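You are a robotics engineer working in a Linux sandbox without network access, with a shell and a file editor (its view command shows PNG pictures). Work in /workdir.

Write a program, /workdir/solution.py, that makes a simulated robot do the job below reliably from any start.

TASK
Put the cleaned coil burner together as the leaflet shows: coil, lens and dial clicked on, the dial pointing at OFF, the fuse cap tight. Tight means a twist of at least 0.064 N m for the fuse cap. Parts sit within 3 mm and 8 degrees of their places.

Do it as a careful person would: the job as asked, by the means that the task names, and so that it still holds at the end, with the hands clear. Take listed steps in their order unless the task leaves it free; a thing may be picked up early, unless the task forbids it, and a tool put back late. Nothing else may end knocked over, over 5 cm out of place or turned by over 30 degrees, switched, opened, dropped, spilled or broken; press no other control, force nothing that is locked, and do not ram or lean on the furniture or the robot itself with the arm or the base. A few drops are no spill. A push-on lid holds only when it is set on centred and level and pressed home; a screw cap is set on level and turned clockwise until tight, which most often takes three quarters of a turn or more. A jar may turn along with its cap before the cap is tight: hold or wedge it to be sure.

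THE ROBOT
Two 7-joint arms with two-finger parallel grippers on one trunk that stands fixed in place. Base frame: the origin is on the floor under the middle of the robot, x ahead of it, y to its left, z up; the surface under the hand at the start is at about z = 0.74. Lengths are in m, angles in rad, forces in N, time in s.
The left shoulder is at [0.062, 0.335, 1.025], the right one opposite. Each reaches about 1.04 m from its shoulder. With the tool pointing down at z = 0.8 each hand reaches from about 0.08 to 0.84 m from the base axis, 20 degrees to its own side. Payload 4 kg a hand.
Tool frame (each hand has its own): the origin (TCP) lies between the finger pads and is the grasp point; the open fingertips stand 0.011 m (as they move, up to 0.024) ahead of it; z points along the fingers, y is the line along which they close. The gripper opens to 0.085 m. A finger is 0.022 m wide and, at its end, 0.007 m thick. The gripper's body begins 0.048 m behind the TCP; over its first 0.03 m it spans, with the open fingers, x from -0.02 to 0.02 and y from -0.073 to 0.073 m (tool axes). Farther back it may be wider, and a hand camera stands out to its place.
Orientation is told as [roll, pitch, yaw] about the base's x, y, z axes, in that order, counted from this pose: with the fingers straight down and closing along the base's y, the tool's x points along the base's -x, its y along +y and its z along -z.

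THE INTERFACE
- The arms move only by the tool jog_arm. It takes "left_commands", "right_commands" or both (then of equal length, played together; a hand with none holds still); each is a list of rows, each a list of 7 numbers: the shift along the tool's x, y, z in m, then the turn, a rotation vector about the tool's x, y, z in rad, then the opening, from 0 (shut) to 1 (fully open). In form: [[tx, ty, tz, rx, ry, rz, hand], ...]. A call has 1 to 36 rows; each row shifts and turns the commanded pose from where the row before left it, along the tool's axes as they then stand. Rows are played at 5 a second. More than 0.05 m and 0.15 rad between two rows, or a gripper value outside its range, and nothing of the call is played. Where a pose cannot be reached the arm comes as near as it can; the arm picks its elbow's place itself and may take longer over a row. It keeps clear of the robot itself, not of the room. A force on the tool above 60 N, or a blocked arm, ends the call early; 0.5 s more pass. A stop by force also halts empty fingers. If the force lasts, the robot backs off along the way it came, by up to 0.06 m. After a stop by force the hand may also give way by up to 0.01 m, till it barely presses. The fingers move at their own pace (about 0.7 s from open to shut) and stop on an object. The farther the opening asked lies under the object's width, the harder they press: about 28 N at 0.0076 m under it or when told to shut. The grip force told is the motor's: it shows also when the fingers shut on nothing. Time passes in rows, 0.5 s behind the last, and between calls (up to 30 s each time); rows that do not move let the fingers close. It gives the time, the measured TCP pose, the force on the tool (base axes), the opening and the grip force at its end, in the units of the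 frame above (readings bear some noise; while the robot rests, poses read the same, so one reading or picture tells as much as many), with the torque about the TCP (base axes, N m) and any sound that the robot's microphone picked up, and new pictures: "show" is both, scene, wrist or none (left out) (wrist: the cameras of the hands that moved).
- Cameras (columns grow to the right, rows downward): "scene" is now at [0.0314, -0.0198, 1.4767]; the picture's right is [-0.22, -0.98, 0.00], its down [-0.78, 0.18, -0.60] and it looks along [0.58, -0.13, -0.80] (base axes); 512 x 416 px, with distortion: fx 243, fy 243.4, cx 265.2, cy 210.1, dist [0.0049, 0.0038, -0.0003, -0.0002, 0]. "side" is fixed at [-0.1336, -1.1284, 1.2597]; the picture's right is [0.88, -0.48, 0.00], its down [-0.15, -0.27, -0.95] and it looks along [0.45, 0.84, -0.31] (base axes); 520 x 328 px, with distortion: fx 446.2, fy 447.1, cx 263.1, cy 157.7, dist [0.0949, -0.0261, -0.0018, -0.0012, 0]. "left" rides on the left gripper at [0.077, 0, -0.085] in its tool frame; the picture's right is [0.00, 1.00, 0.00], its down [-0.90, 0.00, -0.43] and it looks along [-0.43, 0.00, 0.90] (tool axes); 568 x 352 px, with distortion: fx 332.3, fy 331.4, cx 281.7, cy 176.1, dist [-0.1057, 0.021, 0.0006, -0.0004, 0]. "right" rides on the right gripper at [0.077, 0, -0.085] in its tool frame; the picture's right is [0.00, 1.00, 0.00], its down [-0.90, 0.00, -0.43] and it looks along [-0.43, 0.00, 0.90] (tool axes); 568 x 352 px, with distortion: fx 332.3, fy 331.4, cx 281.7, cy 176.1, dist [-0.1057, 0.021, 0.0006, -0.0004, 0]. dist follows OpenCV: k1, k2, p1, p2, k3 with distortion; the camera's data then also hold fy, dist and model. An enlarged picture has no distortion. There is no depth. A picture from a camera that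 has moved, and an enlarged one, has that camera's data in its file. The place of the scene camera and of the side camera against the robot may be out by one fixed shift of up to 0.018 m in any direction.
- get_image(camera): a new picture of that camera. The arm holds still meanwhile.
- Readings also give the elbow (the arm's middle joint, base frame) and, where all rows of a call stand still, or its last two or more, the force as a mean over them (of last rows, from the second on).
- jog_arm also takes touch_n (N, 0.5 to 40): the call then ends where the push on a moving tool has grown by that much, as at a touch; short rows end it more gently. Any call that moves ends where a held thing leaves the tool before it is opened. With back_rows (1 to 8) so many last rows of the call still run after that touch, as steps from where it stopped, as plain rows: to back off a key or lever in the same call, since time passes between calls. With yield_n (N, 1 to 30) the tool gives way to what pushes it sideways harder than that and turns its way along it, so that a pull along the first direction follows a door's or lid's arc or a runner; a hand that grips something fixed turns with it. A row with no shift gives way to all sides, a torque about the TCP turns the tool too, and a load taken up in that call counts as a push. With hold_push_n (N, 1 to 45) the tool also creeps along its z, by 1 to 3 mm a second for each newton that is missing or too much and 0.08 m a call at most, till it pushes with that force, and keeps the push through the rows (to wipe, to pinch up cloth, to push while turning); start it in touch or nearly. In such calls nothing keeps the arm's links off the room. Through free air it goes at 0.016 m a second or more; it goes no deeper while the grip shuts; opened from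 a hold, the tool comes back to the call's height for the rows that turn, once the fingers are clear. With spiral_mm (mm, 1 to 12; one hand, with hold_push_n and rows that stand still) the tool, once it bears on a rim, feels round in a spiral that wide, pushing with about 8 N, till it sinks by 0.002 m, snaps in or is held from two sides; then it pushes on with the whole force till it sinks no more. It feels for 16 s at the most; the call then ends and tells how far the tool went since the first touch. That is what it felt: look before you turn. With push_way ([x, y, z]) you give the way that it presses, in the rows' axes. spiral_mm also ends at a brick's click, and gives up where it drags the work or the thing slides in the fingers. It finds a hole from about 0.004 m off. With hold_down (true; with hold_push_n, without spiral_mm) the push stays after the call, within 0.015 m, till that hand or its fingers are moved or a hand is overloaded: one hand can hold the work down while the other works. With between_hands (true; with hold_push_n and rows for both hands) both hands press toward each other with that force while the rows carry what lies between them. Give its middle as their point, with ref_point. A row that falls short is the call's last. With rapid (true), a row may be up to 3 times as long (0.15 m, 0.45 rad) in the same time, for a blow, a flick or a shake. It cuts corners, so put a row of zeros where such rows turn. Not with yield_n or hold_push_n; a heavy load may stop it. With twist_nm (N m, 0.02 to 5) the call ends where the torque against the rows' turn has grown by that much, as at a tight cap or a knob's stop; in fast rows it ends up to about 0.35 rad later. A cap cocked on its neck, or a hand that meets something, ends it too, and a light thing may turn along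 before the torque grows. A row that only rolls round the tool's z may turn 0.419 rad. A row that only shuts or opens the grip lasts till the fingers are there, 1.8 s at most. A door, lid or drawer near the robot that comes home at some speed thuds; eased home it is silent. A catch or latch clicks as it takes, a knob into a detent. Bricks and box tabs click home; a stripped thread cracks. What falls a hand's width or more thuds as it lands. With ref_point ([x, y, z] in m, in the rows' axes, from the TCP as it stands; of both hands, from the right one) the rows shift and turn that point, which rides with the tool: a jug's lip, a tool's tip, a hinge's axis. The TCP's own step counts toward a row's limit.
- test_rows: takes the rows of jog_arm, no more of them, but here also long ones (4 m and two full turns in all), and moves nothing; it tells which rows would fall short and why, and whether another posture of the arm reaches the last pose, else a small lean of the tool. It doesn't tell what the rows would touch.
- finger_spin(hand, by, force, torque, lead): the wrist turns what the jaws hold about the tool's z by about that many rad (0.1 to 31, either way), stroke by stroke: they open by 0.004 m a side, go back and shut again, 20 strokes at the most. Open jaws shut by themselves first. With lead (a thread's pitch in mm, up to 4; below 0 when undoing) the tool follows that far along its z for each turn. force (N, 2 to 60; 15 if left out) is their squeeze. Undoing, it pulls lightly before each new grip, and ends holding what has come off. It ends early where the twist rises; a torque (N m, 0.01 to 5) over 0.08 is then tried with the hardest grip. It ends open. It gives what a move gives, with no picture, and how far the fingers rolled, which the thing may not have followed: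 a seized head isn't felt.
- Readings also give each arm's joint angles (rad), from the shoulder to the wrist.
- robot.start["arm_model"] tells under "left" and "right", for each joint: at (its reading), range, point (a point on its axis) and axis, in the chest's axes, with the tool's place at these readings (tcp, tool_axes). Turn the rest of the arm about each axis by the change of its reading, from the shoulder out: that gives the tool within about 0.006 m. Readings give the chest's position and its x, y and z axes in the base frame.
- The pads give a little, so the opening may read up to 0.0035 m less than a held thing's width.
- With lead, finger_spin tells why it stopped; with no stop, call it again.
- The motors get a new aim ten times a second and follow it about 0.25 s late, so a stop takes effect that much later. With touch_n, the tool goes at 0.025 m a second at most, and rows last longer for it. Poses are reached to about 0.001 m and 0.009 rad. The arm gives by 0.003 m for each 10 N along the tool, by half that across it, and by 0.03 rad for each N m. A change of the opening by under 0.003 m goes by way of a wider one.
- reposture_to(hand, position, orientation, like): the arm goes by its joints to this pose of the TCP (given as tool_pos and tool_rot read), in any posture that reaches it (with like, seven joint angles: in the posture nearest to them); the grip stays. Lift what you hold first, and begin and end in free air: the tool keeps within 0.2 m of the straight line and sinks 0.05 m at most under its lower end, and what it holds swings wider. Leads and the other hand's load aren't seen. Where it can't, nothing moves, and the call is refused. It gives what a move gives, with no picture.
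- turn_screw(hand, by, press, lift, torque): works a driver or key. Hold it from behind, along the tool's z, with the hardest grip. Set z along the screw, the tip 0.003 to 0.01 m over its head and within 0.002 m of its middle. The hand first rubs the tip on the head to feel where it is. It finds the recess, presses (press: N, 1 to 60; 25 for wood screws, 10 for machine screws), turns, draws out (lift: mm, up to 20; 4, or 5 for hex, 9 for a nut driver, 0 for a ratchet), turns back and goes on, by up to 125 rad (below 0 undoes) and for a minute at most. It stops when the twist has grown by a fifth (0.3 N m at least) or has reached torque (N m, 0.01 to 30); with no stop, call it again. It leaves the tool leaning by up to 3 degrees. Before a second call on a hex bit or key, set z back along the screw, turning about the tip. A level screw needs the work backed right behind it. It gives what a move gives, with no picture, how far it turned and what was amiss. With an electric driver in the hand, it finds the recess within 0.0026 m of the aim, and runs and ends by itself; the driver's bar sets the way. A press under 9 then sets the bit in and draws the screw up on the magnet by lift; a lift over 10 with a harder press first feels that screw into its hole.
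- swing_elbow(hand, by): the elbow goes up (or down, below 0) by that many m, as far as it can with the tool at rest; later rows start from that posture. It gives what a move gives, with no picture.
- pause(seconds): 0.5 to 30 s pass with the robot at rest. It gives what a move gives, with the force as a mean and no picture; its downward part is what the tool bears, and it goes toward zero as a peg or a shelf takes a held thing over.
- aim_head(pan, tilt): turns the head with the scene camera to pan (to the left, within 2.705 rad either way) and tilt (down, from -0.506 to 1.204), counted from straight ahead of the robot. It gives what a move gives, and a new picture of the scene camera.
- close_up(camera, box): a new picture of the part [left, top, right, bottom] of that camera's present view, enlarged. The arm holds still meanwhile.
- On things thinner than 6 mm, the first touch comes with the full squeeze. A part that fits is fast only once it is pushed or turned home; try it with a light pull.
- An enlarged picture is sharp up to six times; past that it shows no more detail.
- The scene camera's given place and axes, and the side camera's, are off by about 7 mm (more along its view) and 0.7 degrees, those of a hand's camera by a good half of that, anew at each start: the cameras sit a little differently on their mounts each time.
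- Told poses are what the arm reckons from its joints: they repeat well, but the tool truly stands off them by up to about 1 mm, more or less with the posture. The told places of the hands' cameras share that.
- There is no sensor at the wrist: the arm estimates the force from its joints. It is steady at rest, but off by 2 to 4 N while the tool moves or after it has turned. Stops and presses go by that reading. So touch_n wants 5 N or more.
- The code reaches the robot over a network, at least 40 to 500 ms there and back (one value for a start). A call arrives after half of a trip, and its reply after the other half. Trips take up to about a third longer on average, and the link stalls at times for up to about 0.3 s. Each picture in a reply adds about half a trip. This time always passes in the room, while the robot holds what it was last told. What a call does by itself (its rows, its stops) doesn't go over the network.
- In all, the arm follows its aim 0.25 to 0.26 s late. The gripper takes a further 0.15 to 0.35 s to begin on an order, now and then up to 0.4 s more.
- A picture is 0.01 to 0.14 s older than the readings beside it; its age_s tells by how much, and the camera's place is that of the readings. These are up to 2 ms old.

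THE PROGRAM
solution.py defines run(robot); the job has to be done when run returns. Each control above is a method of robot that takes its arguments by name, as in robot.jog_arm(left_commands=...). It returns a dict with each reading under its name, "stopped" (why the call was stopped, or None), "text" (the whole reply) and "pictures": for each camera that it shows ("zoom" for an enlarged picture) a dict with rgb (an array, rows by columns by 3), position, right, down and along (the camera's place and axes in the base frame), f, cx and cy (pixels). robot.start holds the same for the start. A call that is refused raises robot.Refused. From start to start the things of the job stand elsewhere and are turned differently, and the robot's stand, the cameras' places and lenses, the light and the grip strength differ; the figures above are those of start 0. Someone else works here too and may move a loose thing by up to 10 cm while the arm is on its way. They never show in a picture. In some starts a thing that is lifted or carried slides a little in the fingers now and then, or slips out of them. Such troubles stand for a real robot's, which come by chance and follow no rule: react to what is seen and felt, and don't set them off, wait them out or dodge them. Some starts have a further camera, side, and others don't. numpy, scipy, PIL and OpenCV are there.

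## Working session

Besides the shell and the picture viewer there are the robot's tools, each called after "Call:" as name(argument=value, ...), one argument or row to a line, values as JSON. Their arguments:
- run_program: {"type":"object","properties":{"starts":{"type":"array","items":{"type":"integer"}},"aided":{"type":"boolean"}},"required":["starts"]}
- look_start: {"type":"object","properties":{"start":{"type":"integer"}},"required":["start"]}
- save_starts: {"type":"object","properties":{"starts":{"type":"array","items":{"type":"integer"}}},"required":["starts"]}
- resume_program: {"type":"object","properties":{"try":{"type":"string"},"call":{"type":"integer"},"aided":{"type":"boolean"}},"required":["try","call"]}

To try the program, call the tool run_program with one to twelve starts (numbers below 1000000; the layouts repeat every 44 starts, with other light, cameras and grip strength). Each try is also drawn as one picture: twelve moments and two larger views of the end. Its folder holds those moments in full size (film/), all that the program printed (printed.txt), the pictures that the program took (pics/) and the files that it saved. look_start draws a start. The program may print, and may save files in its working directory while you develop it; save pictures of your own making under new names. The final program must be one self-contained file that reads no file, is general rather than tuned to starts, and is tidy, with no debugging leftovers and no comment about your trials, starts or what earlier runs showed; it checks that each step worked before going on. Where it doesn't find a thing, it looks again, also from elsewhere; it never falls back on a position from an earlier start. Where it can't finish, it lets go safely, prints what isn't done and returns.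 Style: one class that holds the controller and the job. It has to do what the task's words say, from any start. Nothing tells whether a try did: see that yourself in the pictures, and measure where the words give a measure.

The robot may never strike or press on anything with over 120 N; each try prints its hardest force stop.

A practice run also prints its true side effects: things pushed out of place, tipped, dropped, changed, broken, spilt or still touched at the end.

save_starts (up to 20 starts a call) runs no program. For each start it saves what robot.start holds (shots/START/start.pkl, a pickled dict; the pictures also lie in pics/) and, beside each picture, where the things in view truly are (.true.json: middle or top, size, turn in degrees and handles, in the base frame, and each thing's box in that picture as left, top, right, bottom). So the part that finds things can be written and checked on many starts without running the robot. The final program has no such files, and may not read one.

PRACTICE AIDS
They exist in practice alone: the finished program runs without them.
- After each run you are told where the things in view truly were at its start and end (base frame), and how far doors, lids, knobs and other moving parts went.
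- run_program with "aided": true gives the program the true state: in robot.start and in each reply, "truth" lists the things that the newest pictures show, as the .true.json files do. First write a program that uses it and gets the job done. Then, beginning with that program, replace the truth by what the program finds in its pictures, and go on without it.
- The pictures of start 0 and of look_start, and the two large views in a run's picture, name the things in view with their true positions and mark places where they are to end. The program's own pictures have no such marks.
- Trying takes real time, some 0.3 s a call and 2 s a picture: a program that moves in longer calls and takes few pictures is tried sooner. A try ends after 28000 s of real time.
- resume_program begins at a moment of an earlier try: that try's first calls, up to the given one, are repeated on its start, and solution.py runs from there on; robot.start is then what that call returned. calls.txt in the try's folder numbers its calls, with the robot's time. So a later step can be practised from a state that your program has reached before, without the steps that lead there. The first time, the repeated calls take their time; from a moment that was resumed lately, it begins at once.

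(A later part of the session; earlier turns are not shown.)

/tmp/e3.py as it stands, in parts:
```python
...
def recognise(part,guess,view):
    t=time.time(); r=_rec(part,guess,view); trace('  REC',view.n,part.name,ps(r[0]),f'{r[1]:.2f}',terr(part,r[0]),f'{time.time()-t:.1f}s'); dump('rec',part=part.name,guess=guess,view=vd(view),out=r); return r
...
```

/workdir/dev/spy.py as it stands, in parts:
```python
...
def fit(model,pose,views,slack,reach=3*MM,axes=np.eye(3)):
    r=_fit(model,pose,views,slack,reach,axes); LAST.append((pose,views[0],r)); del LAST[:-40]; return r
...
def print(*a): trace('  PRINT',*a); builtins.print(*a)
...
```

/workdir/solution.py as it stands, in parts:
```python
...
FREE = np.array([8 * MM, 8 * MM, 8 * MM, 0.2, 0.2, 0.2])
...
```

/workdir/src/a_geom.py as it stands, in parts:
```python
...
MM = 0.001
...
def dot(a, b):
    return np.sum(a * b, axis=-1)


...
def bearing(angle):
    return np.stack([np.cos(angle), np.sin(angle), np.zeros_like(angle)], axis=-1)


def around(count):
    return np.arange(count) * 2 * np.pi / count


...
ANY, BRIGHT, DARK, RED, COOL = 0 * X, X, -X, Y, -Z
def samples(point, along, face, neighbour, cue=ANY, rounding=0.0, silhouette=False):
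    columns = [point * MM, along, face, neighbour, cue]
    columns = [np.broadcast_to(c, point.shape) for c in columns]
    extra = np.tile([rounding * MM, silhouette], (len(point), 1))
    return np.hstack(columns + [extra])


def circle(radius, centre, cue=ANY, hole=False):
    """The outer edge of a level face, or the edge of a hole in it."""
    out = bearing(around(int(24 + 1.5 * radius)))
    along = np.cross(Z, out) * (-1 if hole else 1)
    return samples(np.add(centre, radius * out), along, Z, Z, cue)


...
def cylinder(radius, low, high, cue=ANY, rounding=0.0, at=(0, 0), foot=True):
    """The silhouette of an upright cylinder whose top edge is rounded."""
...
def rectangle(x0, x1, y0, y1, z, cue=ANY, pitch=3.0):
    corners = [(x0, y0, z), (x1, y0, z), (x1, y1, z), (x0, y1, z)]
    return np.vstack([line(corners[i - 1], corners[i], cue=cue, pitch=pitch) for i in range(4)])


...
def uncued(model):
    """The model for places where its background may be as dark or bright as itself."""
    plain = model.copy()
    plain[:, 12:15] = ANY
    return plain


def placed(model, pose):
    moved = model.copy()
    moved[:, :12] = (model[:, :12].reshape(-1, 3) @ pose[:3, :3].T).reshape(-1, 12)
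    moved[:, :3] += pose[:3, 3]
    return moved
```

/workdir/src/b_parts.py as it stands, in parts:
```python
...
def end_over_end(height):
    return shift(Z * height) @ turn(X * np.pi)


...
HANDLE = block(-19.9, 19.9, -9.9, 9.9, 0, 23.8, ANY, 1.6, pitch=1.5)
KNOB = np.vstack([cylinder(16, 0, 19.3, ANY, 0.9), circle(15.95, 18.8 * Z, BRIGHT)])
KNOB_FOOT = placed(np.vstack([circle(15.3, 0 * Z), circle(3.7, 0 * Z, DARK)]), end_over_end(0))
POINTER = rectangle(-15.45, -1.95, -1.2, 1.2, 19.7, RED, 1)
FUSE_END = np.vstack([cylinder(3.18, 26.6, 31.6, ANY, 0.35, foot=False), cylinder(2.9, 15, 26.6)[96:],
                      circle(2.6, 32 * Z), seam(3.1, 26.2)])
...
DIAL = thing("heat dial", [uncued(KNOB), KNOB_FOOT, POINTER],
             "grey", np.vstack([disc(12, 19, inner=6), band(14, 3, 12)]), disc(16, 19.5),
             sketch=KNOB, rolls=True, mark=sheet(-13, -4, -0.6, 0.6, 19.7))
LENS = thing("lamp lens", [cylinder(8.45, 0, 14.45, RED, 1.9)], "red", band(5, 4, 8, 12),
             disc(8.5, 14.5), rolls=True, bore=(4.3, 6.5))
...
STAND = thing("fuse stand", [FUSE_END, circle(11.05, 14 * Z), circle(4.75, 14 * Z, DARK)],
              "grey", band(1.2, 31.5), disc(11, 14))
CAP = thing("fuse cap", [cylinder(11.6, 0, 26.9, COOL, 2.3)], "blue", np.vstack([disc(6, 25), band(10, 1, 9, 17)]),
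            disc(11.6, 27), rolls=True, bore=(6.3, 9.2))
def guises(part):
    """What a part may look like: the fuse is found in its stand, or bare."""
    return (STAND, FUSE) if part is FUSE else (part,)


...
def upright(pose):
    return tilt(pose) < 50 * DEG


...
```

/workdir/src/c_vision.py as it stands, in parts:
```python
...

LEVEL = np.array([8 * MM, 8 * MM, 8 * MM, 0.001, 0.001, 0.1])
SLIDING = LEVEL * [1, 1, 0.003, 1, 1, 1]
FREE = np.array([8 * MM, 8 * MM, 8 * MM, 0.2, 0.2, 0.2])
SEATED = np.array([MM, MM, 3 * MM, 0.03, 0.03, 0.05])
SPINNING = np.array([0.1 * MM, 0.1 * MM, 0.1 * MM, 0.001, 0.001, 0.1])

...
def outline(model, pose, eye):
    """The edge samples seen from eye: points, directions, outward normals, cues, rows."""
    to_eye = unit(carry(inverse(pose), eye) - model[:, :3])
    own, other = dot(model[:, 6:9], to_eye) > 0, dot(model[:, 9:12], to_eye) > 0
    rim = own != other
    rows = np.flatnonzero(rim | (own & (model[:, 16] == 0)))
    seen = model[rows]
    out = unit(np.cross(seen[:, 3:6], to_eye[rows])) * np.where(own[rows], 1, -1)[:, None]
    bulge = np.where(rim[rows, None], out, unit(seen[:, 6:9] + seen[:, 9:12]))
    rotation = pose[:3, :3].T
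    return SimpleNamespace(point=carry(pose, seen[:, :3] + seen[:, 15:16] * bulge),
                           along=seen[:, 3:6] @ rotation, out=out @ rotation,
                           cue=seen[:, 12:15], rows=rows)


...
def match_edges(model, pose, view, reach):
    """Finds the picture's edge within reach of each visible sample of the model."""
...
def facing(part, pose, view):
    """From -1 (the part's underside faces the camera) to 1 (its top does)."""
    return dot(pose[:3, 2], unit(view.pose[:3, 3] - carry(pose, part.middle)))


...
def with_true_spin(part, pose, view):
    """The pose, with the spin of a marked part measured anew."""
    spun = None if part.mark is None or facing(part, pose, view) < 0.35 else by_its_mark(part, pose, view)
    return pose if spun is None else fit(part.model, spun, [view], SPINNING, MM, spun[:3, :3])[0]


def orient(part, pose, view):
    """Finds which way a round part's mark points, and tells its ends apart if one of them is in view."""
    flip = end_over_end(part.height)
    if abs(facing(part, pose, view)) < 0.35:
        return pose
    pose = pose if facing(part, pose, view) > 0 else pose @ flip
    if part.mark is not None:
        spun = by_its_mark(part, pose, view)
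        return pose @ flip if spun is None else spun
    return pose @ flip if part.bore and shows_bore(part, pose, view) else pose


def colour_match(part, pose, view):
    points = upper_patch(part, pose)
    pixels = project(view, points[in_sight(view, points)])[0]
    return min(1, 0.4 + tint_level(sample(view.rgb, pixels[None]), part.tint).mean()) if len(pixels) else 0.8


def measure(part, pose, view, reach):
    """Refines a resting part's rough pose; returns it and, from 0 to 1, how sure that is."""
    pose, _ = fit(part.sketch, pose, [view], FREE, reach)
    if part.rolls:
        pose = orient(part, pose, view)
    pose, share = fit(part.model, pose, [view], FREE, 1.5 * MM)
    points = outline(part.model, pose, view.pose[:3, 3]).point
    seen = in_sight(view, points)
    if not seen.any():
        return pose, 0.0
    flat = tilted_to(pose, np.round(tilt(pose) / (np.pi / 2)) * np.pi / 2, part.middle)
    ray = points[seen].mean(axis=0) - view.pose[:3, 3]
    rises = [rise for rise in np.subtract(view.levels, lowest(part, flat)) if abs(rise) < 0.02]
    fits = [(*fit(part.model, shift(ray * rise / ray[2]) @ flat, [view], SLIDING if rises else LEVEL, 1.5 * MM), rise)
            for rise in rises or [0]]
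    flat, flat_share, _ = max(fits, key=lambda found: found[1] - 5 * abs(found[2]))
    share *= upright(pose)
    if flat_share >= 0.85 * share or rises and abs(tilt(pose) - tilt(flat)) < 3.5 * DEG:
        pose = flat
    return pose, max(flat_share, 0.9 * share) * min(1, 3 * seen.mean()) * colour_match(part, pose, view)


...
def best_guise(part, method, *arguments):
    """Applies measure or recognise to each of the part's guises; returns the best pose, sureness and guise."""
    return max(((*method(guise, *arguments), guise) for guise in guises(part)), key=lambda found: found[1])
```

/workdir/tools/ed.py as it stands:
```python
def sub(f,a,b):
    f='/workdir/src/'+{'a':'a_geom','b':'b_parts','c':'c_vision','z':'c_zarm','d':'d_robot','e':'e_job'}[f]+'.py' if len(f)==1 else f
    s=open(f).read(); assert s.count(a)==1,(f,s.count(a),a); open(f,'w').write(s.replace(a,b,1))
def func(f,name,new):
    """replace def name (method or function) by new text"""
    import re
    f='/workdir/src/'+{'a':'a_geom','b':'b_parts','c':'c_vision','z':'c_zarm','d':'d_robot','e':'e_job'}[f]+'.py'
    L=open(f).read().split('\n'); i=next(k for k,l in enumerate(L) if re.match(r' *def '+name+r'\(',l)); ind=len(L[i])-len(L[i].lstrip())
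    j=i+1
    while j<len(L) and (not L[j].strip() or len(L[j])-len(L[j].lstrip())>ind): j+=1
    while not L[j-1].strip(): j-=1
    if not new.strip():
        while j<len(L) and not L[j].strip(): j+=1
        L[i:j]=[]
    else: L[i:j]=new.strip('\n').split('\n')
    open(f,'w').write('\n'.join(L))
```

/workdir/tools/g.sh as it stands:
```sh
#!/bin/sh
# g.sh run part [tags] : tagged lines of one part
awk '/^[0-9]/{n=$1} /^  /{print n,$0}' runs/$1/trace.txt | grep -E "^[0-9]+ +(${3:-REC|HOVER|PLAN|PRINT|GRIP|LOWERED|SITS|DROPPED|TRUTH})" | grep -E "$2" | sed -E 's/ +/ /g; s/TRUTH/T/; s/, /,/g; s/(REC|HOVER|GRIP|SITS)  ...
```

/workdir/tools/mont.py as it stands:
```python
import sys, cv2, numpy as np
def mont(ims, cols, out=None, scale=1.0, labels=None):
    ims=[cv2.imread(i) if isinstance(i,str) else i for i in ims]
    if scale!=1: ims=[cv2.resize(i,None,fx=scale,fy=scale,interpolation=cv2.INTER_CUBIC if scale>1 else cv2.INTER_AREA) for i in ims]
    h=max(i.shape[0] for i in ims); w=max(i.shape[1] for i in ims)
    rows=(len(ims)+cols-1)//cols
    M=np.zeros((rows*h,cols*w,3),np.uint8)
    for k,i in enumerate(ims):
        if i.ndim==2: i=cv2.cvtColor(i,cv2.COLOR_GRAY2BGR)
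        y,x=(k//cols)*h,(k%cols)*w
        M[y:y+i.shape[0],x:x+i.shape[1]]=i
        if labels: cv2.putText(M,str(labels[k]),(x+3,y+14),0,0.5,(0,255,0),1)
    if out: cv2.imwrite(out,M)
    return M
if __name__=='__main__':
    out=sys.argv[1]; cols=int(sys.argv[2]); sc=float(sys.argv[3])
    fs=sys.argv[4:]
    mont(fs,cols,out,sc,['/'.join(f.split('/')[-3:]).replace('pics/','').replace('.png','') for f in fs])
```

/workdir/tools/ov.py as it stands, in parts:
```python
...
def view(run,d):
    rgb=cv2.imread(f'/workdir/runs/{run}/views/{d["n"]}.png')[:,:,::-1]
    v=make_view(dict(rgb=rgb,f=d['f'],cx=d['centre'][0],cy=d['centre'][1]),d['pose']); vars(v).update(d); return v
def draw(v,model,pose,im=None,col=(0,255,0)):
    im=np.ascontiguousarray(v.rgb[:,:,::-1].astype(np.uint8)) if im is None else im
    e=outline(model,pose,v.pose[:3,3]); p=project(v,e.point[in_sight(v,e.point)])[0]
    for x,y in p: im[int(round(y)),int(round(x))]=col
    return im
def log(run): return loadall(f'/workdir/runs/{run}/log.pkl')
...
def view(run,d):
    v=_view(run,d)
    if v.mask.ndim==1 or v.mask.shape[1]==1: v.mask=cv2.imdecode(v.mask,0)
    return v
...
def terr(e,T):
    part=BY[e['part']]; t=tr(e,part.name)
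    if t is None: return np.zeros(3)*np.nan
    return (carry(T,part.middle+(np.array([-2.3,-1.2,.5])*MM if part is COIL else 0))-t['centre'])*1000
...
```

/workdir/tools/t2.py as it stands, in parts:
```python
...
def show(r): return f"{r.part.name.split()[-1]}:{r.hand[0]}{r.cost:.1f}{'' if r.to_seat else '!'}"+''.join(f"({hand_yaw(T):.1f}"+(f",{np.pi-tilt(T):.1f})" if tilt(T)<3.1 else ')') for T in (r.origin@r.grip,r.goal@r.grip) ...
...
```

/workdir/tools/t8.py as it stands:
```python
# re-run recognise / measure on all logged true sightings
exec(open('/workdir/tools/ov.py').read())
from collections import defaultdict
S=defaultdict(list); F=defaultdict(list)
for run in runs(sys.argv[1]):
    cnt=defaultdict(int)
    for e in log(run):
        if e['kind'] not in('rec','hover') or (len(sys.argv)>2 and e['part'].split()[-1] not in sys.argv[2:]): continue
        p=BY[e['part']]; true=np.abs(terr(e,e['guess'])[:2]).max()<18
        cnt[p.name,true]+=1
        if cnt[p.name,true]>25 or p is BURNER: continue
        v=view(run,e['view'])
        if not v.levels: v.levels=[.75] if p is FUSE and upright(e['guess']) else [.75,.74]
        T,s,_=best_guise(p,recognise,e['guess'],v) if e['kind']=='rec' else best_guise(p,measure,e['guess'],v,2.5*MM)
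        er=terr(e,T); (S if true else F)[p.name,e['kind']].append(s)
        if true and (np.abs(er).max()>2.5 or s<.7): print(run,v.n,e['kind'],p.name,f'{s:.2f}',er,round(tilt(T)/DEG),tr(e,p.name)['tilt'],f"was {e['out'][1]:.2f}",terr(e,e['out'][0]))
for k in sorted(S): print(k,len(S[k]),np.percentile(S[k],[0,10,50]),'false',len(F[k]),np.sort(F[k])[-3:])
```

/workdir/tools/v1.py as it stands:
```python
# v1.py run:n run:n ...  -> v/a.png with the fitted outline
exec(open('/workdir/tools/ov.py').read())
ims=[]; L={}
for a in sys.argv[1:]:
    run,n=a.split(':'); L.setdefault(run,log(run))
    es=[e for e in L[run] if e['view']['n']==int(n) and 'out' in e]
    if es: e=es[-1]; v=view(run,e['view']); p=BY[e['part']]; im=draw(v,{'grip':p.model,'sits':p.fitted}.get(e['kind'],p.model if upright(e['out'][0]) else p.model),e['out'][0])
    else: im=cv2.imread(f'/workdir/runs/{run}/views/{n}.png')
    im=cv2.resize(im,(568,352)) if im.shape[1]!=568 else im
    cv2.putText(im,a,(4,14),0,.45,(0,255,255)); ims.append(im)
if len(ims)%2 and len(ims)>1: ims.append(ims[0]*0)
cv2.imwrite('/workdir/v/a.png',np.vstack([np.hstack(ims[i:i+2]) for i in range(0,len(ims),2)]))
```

View /workdir/v/a.png

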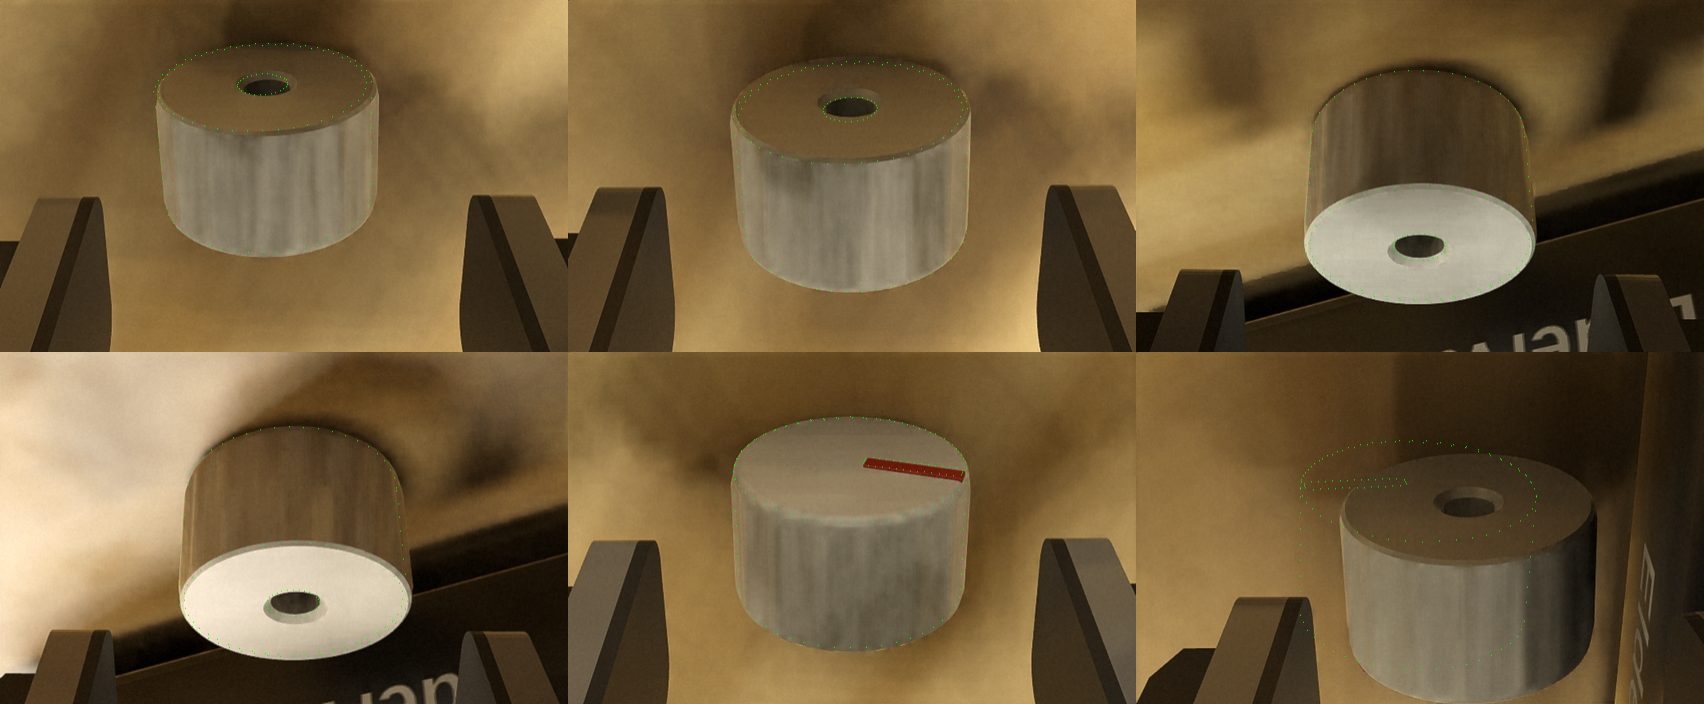

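```bash
cd /workdir && cat > /tmp/t.py <<'E'
exec(open('/workdir/tools/ov.py').read())
D=[]
for run in ('015_start7','015_start4','015_start8','015_start6','015_start11','012_start10','012_start18','013_start5'):
    for e in log(run):
        if e.get('part')=='heat dial' and e['kind'] in('rec','hover') and np.abs(terr(e,e['out'][0])).max()<2.5 and e['out'][1]>.72:
            D.append((view(run,e['view']),e['out'][0],e['kind']))
print(len(D))
def model(p):
    return np.vstack([cylinder(p[0], p[1], p[2], ANY, p[3]), circle(p[4], p[5] * Z),placed(np.vstack([circle(p[6], -p[7] * Z), circle(p[8], -p[9] * Z, DARK)]), end_over_end(0)),rectangle(-15.45, -1.95, -1.2, 1.2, p[10], RED, 1)])
def ev(p): 
    m=model(p); return np.array([fit(m,T,[v],FREE,.8*MM)[1] for v,T,k in D])
p=np.array([16,.5,19.3,.9,15.95,18.8,16,.6,3.35,1.1,19.7]); best=ev(p).mean(); print(best)
for step in (.3,.12):
  for i in range(len(p)):
    for s in (step,-step):
        while True:
            q=p.copy(); q[i]+=s; b=ev(q).mean()
            if b>best+.002: p,best=q,b
            else: break
  print(p,best)
r=ev(p)
for k in ('rec','hover'):
  for u in (1,0): print(k,u,np.sort([x for x,d in zip(r,D) if d[2]==k and upright(d[1])==u]))
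E
OMP_NUM_THREADS=1 python3 /tmp/t.py
```

```text
54
0.8878690831467604
[16.    0.5  19.3   0.6  15.95 18.8  16.    0.6   3.35  1.1  19.7 ] 0.8925483987203274
[16.    0.62 19.3   0.6  15.83 18.8  16.    0.6   3.23  1.1  19.7 ] 0.9046117113808693
rec 1 [0.87 0.89 0.9  0.91 0.91 0.92 0.94 0.96 0.96 0.96 0.96 0.97 0.99]
rec 0 [0.49 0.63 0.68 0.72 0.8  0.82 0.83 0.84 0.84 0.84 0.85 0.87]
hover 1 [0.89 0.91 0.94 0.94 0.95 0.96 0.96 0.97 0.98 0.98 0.99 1.  ]
hover 0 [0.87 0.9  0.91 0.91 0.93 0.93 0.93 0.94 0.95 0.95 0.95 0.96 0.96 0.97 0.97 0.98 1.  ]
```

```bash
cd /workdir && cat > /tmp/e4.py <<'E'
exec(open('/workdir/tools/ed.py').read())
sub('b','KNOB = np.vstack([cylinder(16, 0, 19.3, ANY, 0.9), circle(15.95, 18.8 * Z, BRIGHT)])','KNOB = np.vstack([cylinder(16, 0.6, 19.3, ANY, 0.7), circle(15.85, 18.8 * Z, BRIGHT)])')
sub('b','circle(15.3, 0 * Z), circle(3.7, 0 * Z, DARK)','circle(16, -0.6 * Z), circle(3.25, -1.1 * Z, DARK)')
sub('c','''    own, other = dot(model[:, 6:9], to_eye) > 0, dot(model[:, 9:12], to_eye) > 0
    rim = own != other
    rows = np.flatnonzero(rim | (own & (model[:, 16] == 0)))''','''    squarely = dot(model[:, 6:9], to_eye)
    own = squarely > 0
    rim = own != (dot(model[:, 9:12], to_eye) > 0)
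    rows = np.flatnonzero(rim | (squarely > 0.25) & (model[:, 16] == 0))''')
E
python3 /tmp/e4.py; export OMP_NUM_THREADS=1; (python3 tools/t8.py '01[2-5]_*' dial > /tmp/o1 &  python3 tools/v1.py 012_start18:113 015_start6:473 015_start8:525 013_start7:185; wait); cut -c1-140 /tmp/o1;  tools/g.sh 015_start6 'fuse[ :]' 'REC|HOVER|PLAN|PRINT|DROPPED|TRUTH' | grep -v "fuse cap" | head -24
```

```text
014_start7 143 rec heat dial 0.60 [-2.51 -0.63 -9.71] 90 90 was 0.84 [-0.56 -0.1   0.32]
014_start7 153 rec heat dial 0.55 [-2.6   0.52 -0.9 ] 90 90 was 0.79 [-1.99  1.36 -0.91]
014_start7 161 rec heat dial 0.86 [-2.97  0.97 -0.8 ] 90 90 was 0.88 [ -6.96   2.41 -10.78]
014_start7 169 hover heat dial 0.08 [ -8.25  -0.48 -10.76] 90 90 was 0.07 [ -8.23  -1.23 -10.82]
014_start7 177 rec heat dial 0.69 [ 2.07 -1.41 -9.52] 90 90 was 0.90 [-0.55 -0.06  0.55]
014_start7 187 rec heat dial 0.93 [-2.99  0.87 -1.09] 90 90 was 0.82 [ -7.04   2.68 -11.11]
014_start7 195 hover heat dial 0.10 [ -7.49   4.52 -11.11] 90 90 was 0.06 [ -5.98   6.89 -11.12]
014_start7 203 rec heat dial 0.67 [ 1.85 -1.42 -9.48] 90 90 was 0.90 [-0.7  -0.04  0.57]
014_start7 213 rec heat dial 1.00 [-3.1   0.76 -1.03] 90 90 was 0.89 [ -7.11   2.65 -11.03]
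014_start7 219 hover heat dial 0.14 [ -7.17   4.76 -11.02] 90 90 was 0.18 [-7.27  5.8  -1.07]
014_start7 227 rec heat dial 0.52 [-1.33  0.4  -1.18] 90 90 was 0.81 [-1.14  1.21 -1.16]
014_start7 243 hover heat dial 0.14 [ -5.64   5.62 -11.26] 90 90 was 0.23 [-6.68  5.62 -7.34]
014_start7 251 rec heat dial 0.63 [-0.19  0.78  0.36] 90 90 was 0.90 [ 0.22 -0.09  0.45]
014_start7 269 hover heat dial 0.12 [ -6.02   4.14 -10.89] 90 90 was 0.18 [ -2.33  -4.2  -10.9 ]
015_start11 283 rec heat dial 0.89 [-0.02  0.43  3.12] 29 28 was 0.80 [-1.02 -0.16 -0.18]
015_start4 412 rec heat dial 0.57 [-0.4  -0.8   0.47] 90 90 was 0.85 [ 0.31 -0.88  0.38]
015_start4 445 rec heat dial 0.55 [-0.29 -0.74  0.36] 90 90 was 0.62 [ 1.51 -0.55  5.09]
015_start4 452 rec heat dial 0.65 [-0.31 -1.45  0.42] 90 90 was 0.81 [-0.22 -1.17  0.45]
015_start7 121 hover heat dial 0.67 [-2.45 -0.12 -0.85] 90 90 was 0.82 [-2.4  -0.21 -0.85]
015_start7 142 rec heat dial 0.66 [-0.66 -0.19 -0.75] 90 90 was 0.68 [1.29 0.9  7.01]
015_start7 152 hover heat dial 0.62 [-0.7  -0.05 -0.82] 90 90 was 0.80 [-0.67 -0.1  -0.81]
015_start7 176 rec heat dial 0.66 [-0.84 -0.84 -0.91] 90 90 was 0.58 [5.45 0.67 4.86]
015_start7 221 rec heat dial 0.66 [-0.93 -0.55 -0.94] 90 90 was 0.71 [-1.07 -0.51 -0.93]
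015_start7 249 rec heat dial 0.68 [-0.36 -0.34 -0.9 ] 90 90 was 0.74 [-3.14 -0.45 -9.84]
015_start7 254 hover heat dial 0.25 [ 3.74 -9.77 -0.91] 90 90 was 0.55 [-0.   -2.56 -8.44]
015_start7 259 hover heat dial 0.33 [-2.08  4.08 -0.9 ] 90 90 was 0.48 [-3.62  6.49 -0.98]
015_start7 305 rec heat dial 0.68 [-0.79  0.78 -1.22] 90 90 was 0.80 [-0.55 -0.54 -1.2 ]
015_start7 334 rec heat dial 0.68 [ 0.06  0.7  -0.89] 90 90 was 0.83 [ 0.58 -0.38 -0.96]
015_start7 391 rec heat dial 0.69 [-0.51  0.94 -0.19] 90 90 was 0.87 [-0.29 -0.22 -0.16]
015_start8 287 hover heat dial 0.73 [ 3.03 -1.42 -1.  ] 180 180 was 0.84 [ 0.64 -0.55 -1.  ]
015_start8 312 rec heat dial 0.57 [-0.67  0.29  0.06] 90 90 was 0.83 [-0.48 -0.66  0.04]
015_start8 317 hover heat dial 0.66 [0.41 0.17 0.04] 90 90 was 0.79 [0.4  0.87 0.05]
015_start8 322 hover heat dial 0.65 [-0.14 -0.15  0.06] 90 90 was 0.57 [-0.1  -0.09  0.05]
('heat dial', 'hover') 40 [0.08 0.14 0.79] false 3 [0.04 0.22 0.7 ]
('heat dial', 'rec') 44 [0.52 0.58 0.8 ] false 11 [0.56 0.68 0.7 ]
401 REC fuse [195.7 -90.1 750.2 h1.6 t0.0] 0.49 err(-85.3 40.9 0.2 t0)
402 REC fuse [281.4 -129.8 750.2 h0.0 t0.0] 0.87 err(0.4 1.2 0.2 t0)
403 PLAN fuse right cost 0.00 seat True yaw -1.18 tilt 0.00 yaw -1.18 tilt 0.00
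407 HOVER fuse 0.86 t0 err(0.5 0.8 0.2 t0)
409 T fuse [0.334,-0.084,0.846] -89.0 1 [0.83,0.862]
410 T fuse [0.335,-0.083,0.766] -94.0 0 [0.75,0.782]
412 DROPPED fuse 9 12
412 PRINT The fuse: slipped on purpose.
420 REC fuse [327.1 -86.9 752.8 h-64.2 t90.0] 0.64 err(6.5 3.1 -13.2 t0)
421 REC fuse [344.7 50.8 752.9 h-11.3 t90.0] 0.00 err(12.8 149.5 -13.1 t0)
422 REC fuse [345.9 -73.2 752.9 h-11.3 t90.0] 0.00 err(14.0 25.5 -13.1 t0)
423 REC fuse [351.9 -53.7 798.1 h-81.5 t90.0] 0.46 err(32.8 31.7 32.1 t0)
424 REC fuse [378.1 -47.5 809.7 h-2.8 t90.0] 0.60 err(43.9 51.5 43.7 t0)
427 REC fuse [335.0 -82.3 749.8 h1.6 t0.0] 0.47 err(-0.0 0.7 -0.2 t0)
428 REC fuse [195.7 -220.8 752.5 h3.1 t76.1] 0.45 err(-138.5 -153.3 -9.7 t0)
429 REC fuse [195.8 -219.4 752.7 h-0.2 t90.0] 0.44 err(-139.2 -120.4 -13.3 t0)
430 REC fuse [377.4 -19.2 801.3 h-1.5 t90.0] 0.42 err(42.0 47.8 35.3 t0)
431 REC fuse [354.5 7.5 801.5 h-46.3 t90.0] 0.48 err(31.1 101.5 35.5 t0)
444 REC fuse [335.3 -82.5 749.8 h0.1 t0.0] 0.52 err(0.3 0.5 -0.2 t0)
445 REC fuse [337.5 -91.9 752.8 h-64.7 t90.0] 0.50 err(17.0 -2.0 -13.2 t0)
446 REC fuse [400.3 -58.6 752.6 h0.0 t90.0] 0.00 err(65.3 8.4 -13.4 t0)
447 REC fuse [377.8 -50.4 813.7 h7.2 t25.4] 0.53 err(36.7 35.7 62.1 t0)
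448 REC fuse [379.9 7.9 797.0 h-1.5 t90.0] 0.41 err(44.5 74.9 31.0 t0)
455 REC fuse [595.6 292.6 752.9 h-46.9 t90.0] 0.39 err(272.3 386.5 -13.1 t0)
```

View /workdir/v/a.png

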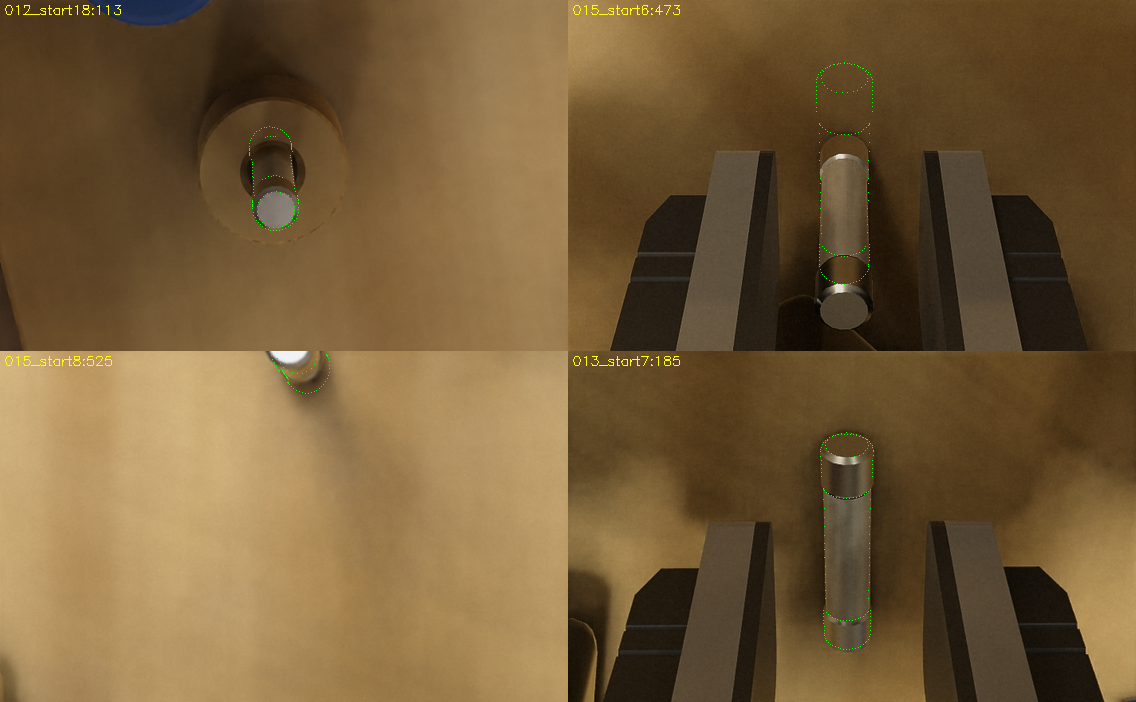

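```bash
cd /workdir && cat > /tmp/e5.py <<'E'
exec(open('/workdir/tools/ed.py').read())
func('a','cylinder','''
def cylinder(radius, low, high, cue=ANY, top=None, foot=None):
    """The silhouette of an upright cylinder; top and foot are the roundings of those of its ends that show."""
    angle, half, out = around(40), np.pi / 40, bearing(around(48))
    edges = [samples(radius * bearing(angle) + z * Z, Z, bearing(angle - half), bearing(angle + half), cue, 0, True)
             for z in np.linspace(low, high, 9)[1:-1]]
    for z, face, rounding in ((high, Z, top), (low, -Z, foot)):
        if rounding is not None:
            edges.append(samples((radius - rounding) * out + z * Z - rounding * face,
                                 np.cross(face, out), face, out, cue, rounding, True))
    return np.vstack(edges)
''')
sub('b','cylinder(16, 0.6, 19.3, ANY, 0.7)','cylinder(16, 0, 19.3, ANY, 0.9, 1.0)')
sub('b','cylinder(3.18, 26.6, 31.6, ANY, 0.35, foot=False), cylinder(2.9, 15, 26.6)[96:]','cylinder(3.18, 26.6, 31.6, ANY, 0.35), cylinder(2.9, 15, 26.6)')
sub('b','RED, 1.9)','RED, 1.9, 0)'); sub('b','COOL, 2.3)','COOL, 2.3, 0)')
sub('c','''    return max(((*method(guise, *arguments), guise) for guise in guises(part)), key=lambda found: found[1])''','''    return max(((*method(guise, *arguments), guise) for guise in guises(part)),
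               key=lambda found: found[1] + 0.1 * (found[2] is STAND))''')
E
python3 /tmp/e5.py; grep -n "cylinder(" src/*.py | cut -c1-130; export OMP_NUM_THREADS=1; (python3 tools/t8.py '01[2-5]_*' dial > /tmp/o1 ); cut -c1-140 /tmp/o1
```

```text
src/a_geom.py:117:def cylinder(radius, low, high, cue=ANY, top=None, foot=None):
src/b_parts.py:73:KNOB = np.vstack([cylinder(16, 0, 19.3, ANY, 0.9, 1.0), circle(15.85, 18.8 * Z, BRIGHT)])
src/b_parts.py:76:FUSE_END = np.vstack([cylinder(3.18, 26.6, 31.6, ANY, 0.35), cylinder(2.9, 15, 26.6),
src/b_parts.py:101:LENS = thing("lamp lens", [cylinder(8.45, 0, 14.45, RED, 1.9, 0)], "red", band(5, 4, 8, 12),
src/b_parts.py:107:CAP = thing("fuse cap", [cylinder(11.6, 0, 26.9, COOL, 2.3, 0)], "blue", np.vstack([disc(6, 25), band(10, 1, 9,
014_start7 143 rec heat dial 0.60 [-0.67  0.62  0.29] 90 90 was 0.84 [-0.56 -0.1   0.32]
014_start7 153 rec heat dial 0.60 [-2.63  0.49 -0.9 ] 90 90 was 0.79 [-1.99  1.36 -0.91]
014_start7 161 rec heat dial 0.80 [ -6.95   2.22 -10.78] 90 90 was 0.88 [ -6.96   2.41 -10.78]
014_start7 169 hover heat dial 0.08 [ -8.73  -1.01 -10.81] 90 90 was 0.07 [ -8.23  -1.23 -10.82]
014_start7 177 rec heat dial 0.68 [-0.71  0.56  0.53] 90 90 was 0.90 [-0.55 -0.06  0.55]
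014_start7 187 rec heat dial 0.84 [-2.99  0.94 -1.11] 90 90 was 0.82 [ -7.04   2.68 -11.11]
014_start7 195 hover heat dial 0.13 [ -7.67   4.71 -11.09] 90 90 was 0.06 [ -5.98   6.89 -11.12]
014_start7 203 rec heat dial 0.65 [-0.78  0.57  0.55] 90 90 was 0.90 [-0.7  -0.04  0.57]
014_start7 213 rec heat dial 0.79 [-3.1   0.86 -1.03] 90 90 was 0.89 [ -7.11   2.65 -11.03]
014_start7 219 hover heat dial 0.13 [ -5.29   5.05 -11.04] 90 90 was 0.18 [-7.27  5.8  -1.07]
014_start7 227 rec heat dial 0.51 [-1.16  0.35 -1.16] 90 90 was 0.81 [-1.14  1.21 -1.16]
014_start7 235 rec heat dial 0.78 [ -6.2    2.46 -11.26] 90 90 was 0.92 [ -6.14   2.51 -11.26]
014_start7 243 hover heat dial 0.18 [-4.61 13.1  -1.24] 90 90 was 0.23 [-6.68  5.62 -7.34]
014_start7 261 rec heat dial 0.80 [ -6.3    2.46 -10.88] 90 90 was 0.82 [ -6.25   2.51 -10.88]
014_start7 269 hover heat dial 0.10 [ -6.74   3.9  -10.89] 90 90 was 0.18 [ -2.33  -4.2  -10.9 ]
015_start11 283 rec heat dial 0.89 [0.3  0.64 4.44] 29 28 was 0.80 [-1.02 -0.16 -0.18]
015_start4 445 rec heat dial 0.57 [-0.26 -0.71  0.35] 90 90 was 0.62 [ 1.51 -0.55  5.09]
015_start4 452 rec heat dial 0.62 [-0.51 -1.48  0.45] 90 90 was 0.81 [-0.22 -1.17  0.45]
015_start6 334 rec heat dial 0.96 [1.96 1.79 2.69] 0 0 was 0.88 [1.44 1.39 0.81]
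015_start7 121 hover heat dial 0.67 [-2.3  -0.15 -0.85] 90 90 was 0.82 [-2.4  -0.21 -0.85]
015_start7 152 hover heat dial 0.68 [-0.65 -0.16 -0.78] 90 90 was 0.80 [-0.67 -0.1  -0.81]
015_start7 221 rec heat dial 0.64 [-0.94 -0.53 -0.94] 90 90 was 0.71 [-1.07 -0.51 -0.93]
015_start7 254 hover heat dial 0.23 [ 3.39 -8.79 -0.91] 90 90 was 0.55 [-0.   -2.56 -8.44]
015_start7 259 hover heat dial 0.31 [-3.94  6.99 -0.91] 90 90 was 0.48 [-3.62  6.49 -0.98]
015_start7 305 rec heat dial 0.69 [-0.81  0.55 -1.17] 90 90 was 0.80 [-0.55 -0.54 -1.2 ]
015_start7 334 rec heat dial 0.66 [ 0.07  0.34 -0.98] 90 90 was 0.83 [ 0.58 -0.38 -0.96]
015_start7 363 rec heat dial 0.66 [-0.65  0.08 -0.13] 90 90 was 0.84 [-0.34 -0.69 -0.05]
015_start7 368 hover heat dial 0.67 [-0.11  0.1  -0.07] 90 90 was 0.78 [-0.18  0.1  -0.11]
015_start7 391 rec heat dial 0.63 [-0.57  0.62 -0.16] 90 90 was 0.87 [-0.29 -0.22 -0.16]
015_start8 287 hover heat dial 0.73 [ 3.01 -1.39 -1.  ] 180 180 was 0.84 [ 0.64 -0.55 -1.  ]
015_start8 312 rec heat dial 0.58 [-0.66  0.42  0.06] 90 90 was 0.83 [-0.48 -0.66  0.04]
015_start8 322 hover heat dial 0.64 [-0.13 -0.06  0.05] 90 90 was 0.57 [-0.1  -0.09  0.05]
('heat dial', 'hover') 40 [0.08 0.17 0.76] false 3 [0.1  0.21 0.75]
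('heat dial', 'rec') 44 [0.51 0.61 0.79] false 11 [0.61 0.64 0.82]
```

```bash
cd /workdir && cat > /tmp/t.py <<'E'
exec(open('/workdir/tools/ov.py').read())
ims=[]
for run,n in (('015_start7',334),('015_start7',391),('014_start7',227),('015_start8',312),('015_start4',445),('014_start7',143)):
    L=log(run); e=[e for e in L if e['view']['n']==n and 'out' in e][-1]; v=view(run,e['view']); v.levels=v.levels or [.75,.74]
    T,s=recognise(DIAL,e['guess'],v)
    ims.append(cv2.resize(draw(v,DIAL.model,T),(568,352))[40:312,130:438])
    print(run,n,round(s,2),'colour',round(colour_match(DIAL,T,v),2),'facing',round(facing(DIAL,T,v),2),'free',round(fit(DIAL.model,T,[v],FREE,MM)[1],2),end='')
    for nm,m in (('side',KNOB[:280]),('topsil',KNOB[280:328]),('footsil',KNOB[328:376]),('top',uncued(KNOB[-47:])),('foot',KNOB_FOOT[:48]),('bore',KNOB_FOOT[48:]),('ptr',POINTER)):
        k=match_edges(m,T,v,.5*MM)
        if k: print('  ',nm,len(k.point),round(float(np.mean((np.abs(k.offset)<np.maximum(1,.3*MM*k.scale))*np.minimum(2*k.weight,1))),2),np.round(np.median((k.offset/k.scale)[k.weight>0])*1000,2),end='')
    print()
cv2.imwrite('v/a.png',cv2.resize(np.vstack([np.hstack(ims[i:i+3]) for i in (0,3)]),None,fx=1.5,fy=1.5,interpolation=0))
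E
python3 /tmp/t.py 2>/dev/null
```

```text
015_start7 334 0.66 colour 1 facing -0.31 free 0.77   side 14 0.5 0.17   topsil 23 0.46 0.14   footsil 25 0.94 -0.02   foot 48 0.72 0.07   bore 28 0.57 -0.02
015_start7 391 0.63 colour 1 facing -0.32 free 0.77   side 14 0.5 0.36   topsil 23 0.3 0.23   footsil 25 0.94 0.01   foot 48 0.77 0.05   bore 28 0.54 -0.0
014_start7 227 0.51 colour 1 facing 0.31 free 0.91   side 14 0.5 0.28   topsil 25 0.84 0.01   footsil 23 0.09 0.53   top 47 0.43 0.17   ptr 32 0.59 0.02
015_start8 312 0.58 colour 0.86 facing 0.33 free 0.91   side 14 0.5 0.34   topsil 24 0.96 0.0   footsil 24 0.17 0.4   top 47 0.62 0.2   ptr 32 1.0 0.02
015_start4 445 0.57 colour 1 facing 0.3 free 0.75   side 14 0.5 0.1   topsil 25 1.0 -0.15   footsil 23 0.22 0.33   top 47 0.87 0.01   ptr 32 0.09 -0.22
014_start7 143 0.6 colour 1 facing -0.19 free 0.95   side 14 0.64 0.04   topsil 23 0.15 0.27   footsil 25 1.0 -0.01
```

View /workdir/v/a.png

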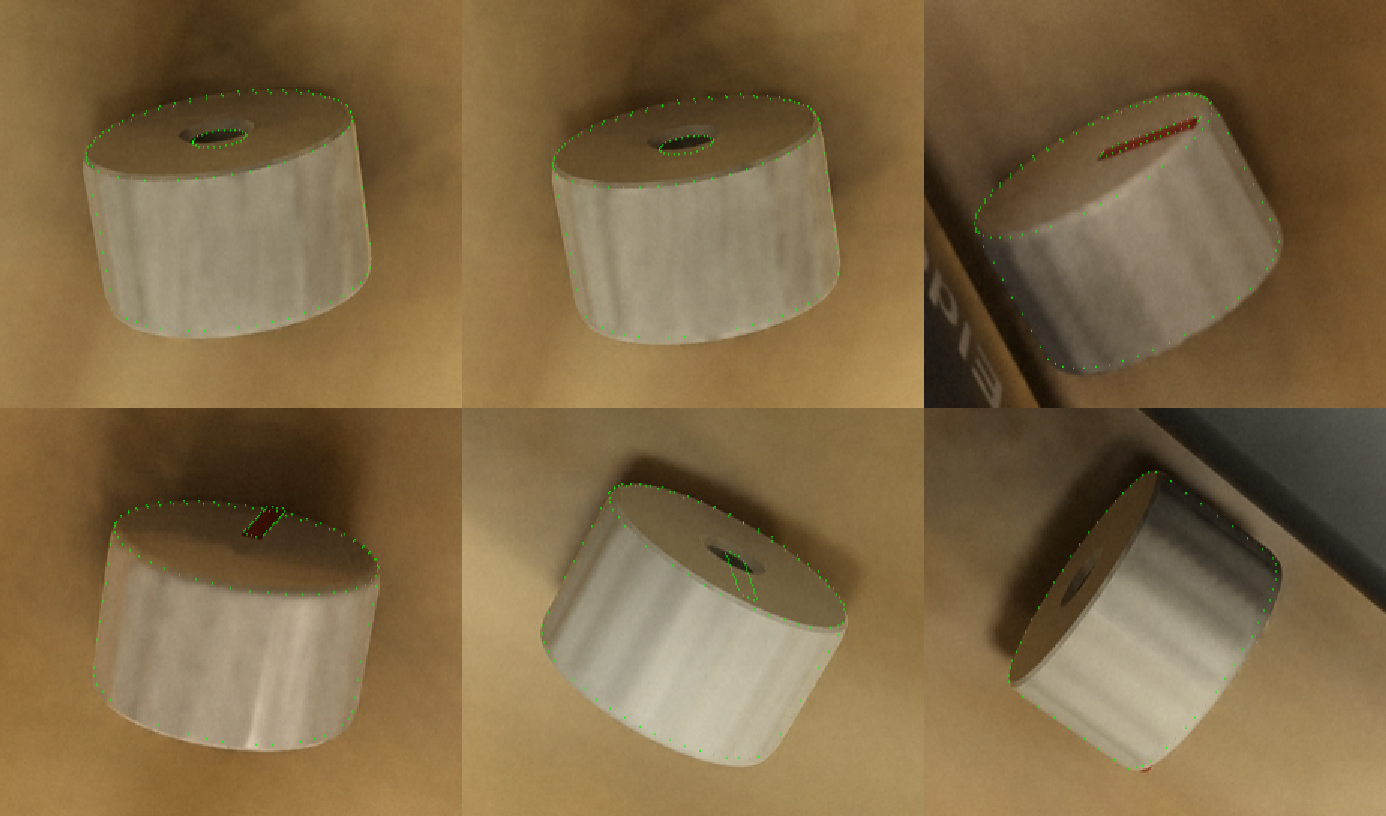

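```bash
cd /workdir && cat > /tmp/e6.py <<'E'
exec(open('/workdir/tools/ed.py').read())
sub('c','''    share *= upright(pose)
    if flat_share >= 0.85 * share or rises''','''    if not upright(pose) or flat_share > 0.85 * share or rises''')
sub('c','(squarely > 0.25)','(squarely > GRAZING)')
sub('c','facing(part, pose, view) < 0.35 else','facing(part, pose, view) < GRAZING else')
sub('c','if abs(facing(part, pose, view)) < 0.35:','if abs(facing(part, pose, view)) < GRAZING:')
sub('c','0.001, 0.001, 0.1])\n\n\ndef make_view','0.001, 0.001, 0.1])\nGRAZING = 0.25\n\n\ndef make_view')
sub('b','cylinder(16, 0, 19.3, ANY, 0.9, 1.0)','cylinder(16.05, 0, 19.35, ANY, 0.8, 0.7)')
E
python3 /tmp/e6.py; export OMP_NUM_THREADS=1; (python3 tools/t8.py '01[2-5]_*' dial > /tmp/o1 & python3 tools/t8.py '01[2-5]_*' cap lens > /tmp/o2; wait); cut -c1-140 /tmp/o1 /tmp/o2 | grep -v "014_start7.*hover heat"
```

```text
014_start7 161 rec heat dial 0.89 [ -6.9    2.38 -10.78] 90 90 was 0.88 [ -6.96   2.41 -10.78]
014_start7 187 rec heat dial 0.84 [ -6.98   2.47 -11.1 ] 90 90 was 0.82 [ -7.04   2.68 -11.11]
014_start7 213 rec heat dial 0.85 [ -7.08   2.56 -11.03] 90 90 was 0.89 [ -7.11   2.65 -11.03]
014_start7 235 rec heat dial 0.90 [ -6.11   2.42 -11.26] 90 90 was 0.92 [ -6.14   2.51 -11.26]
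014_start7 261 rec heat dial 0.82 [ -6.22   2.28 -10.88] 90 90 was 0.82 [ -6.25   2.51 -10.88]
015_start7 254 hover heat dial 0.37 [ 2.91 -7.49 -0.9 ] 90 90 was 0.55 [-0.   -2.56 -8.44]
015_start7 259 hover heat dial 0.46 [-2.33  4.37 -0.9 ] 90 90 was 0.48 [-3.62  6.49 -0.98]
015_start7 276 rec heat dial 0.69 [-0.26 -0.25 -1.11] 90 90 was 0.85 [ 0.1  -0.4  -1.19]
015_start7 305 rec heat dial 0.66 [-0.78  0.37 -1.18] 90 90 was 0.80 [-0.55 -0.54 -1.2 ]
015_start8 312 rec heat dial 0.68 [-0.66  0.12  0.06] 90 90 was 0.83 [-0.48 -0.66  0.04]
('heat dial', 'hover') 40 [0.09 0.21 0.86] false 3 [0.11 0.23 0.74]
('heat dial', 'rec') 44 [0.66 0.72 0.87] false 11 [0.73 0.75 0.82]
('fuse cap', 'hover') 68 [0.92 0.95 1.  ] false 0 []
('fuse cap', 'rec') 47 [0.92 0.95 0.98] false 0 []
('lamp lens', 'hover') 11 [0.9  0.97 1.  ] false 0 []
('lamp lens', 'rec') 11 [0.95 0.97 0.98] false 0 []
```

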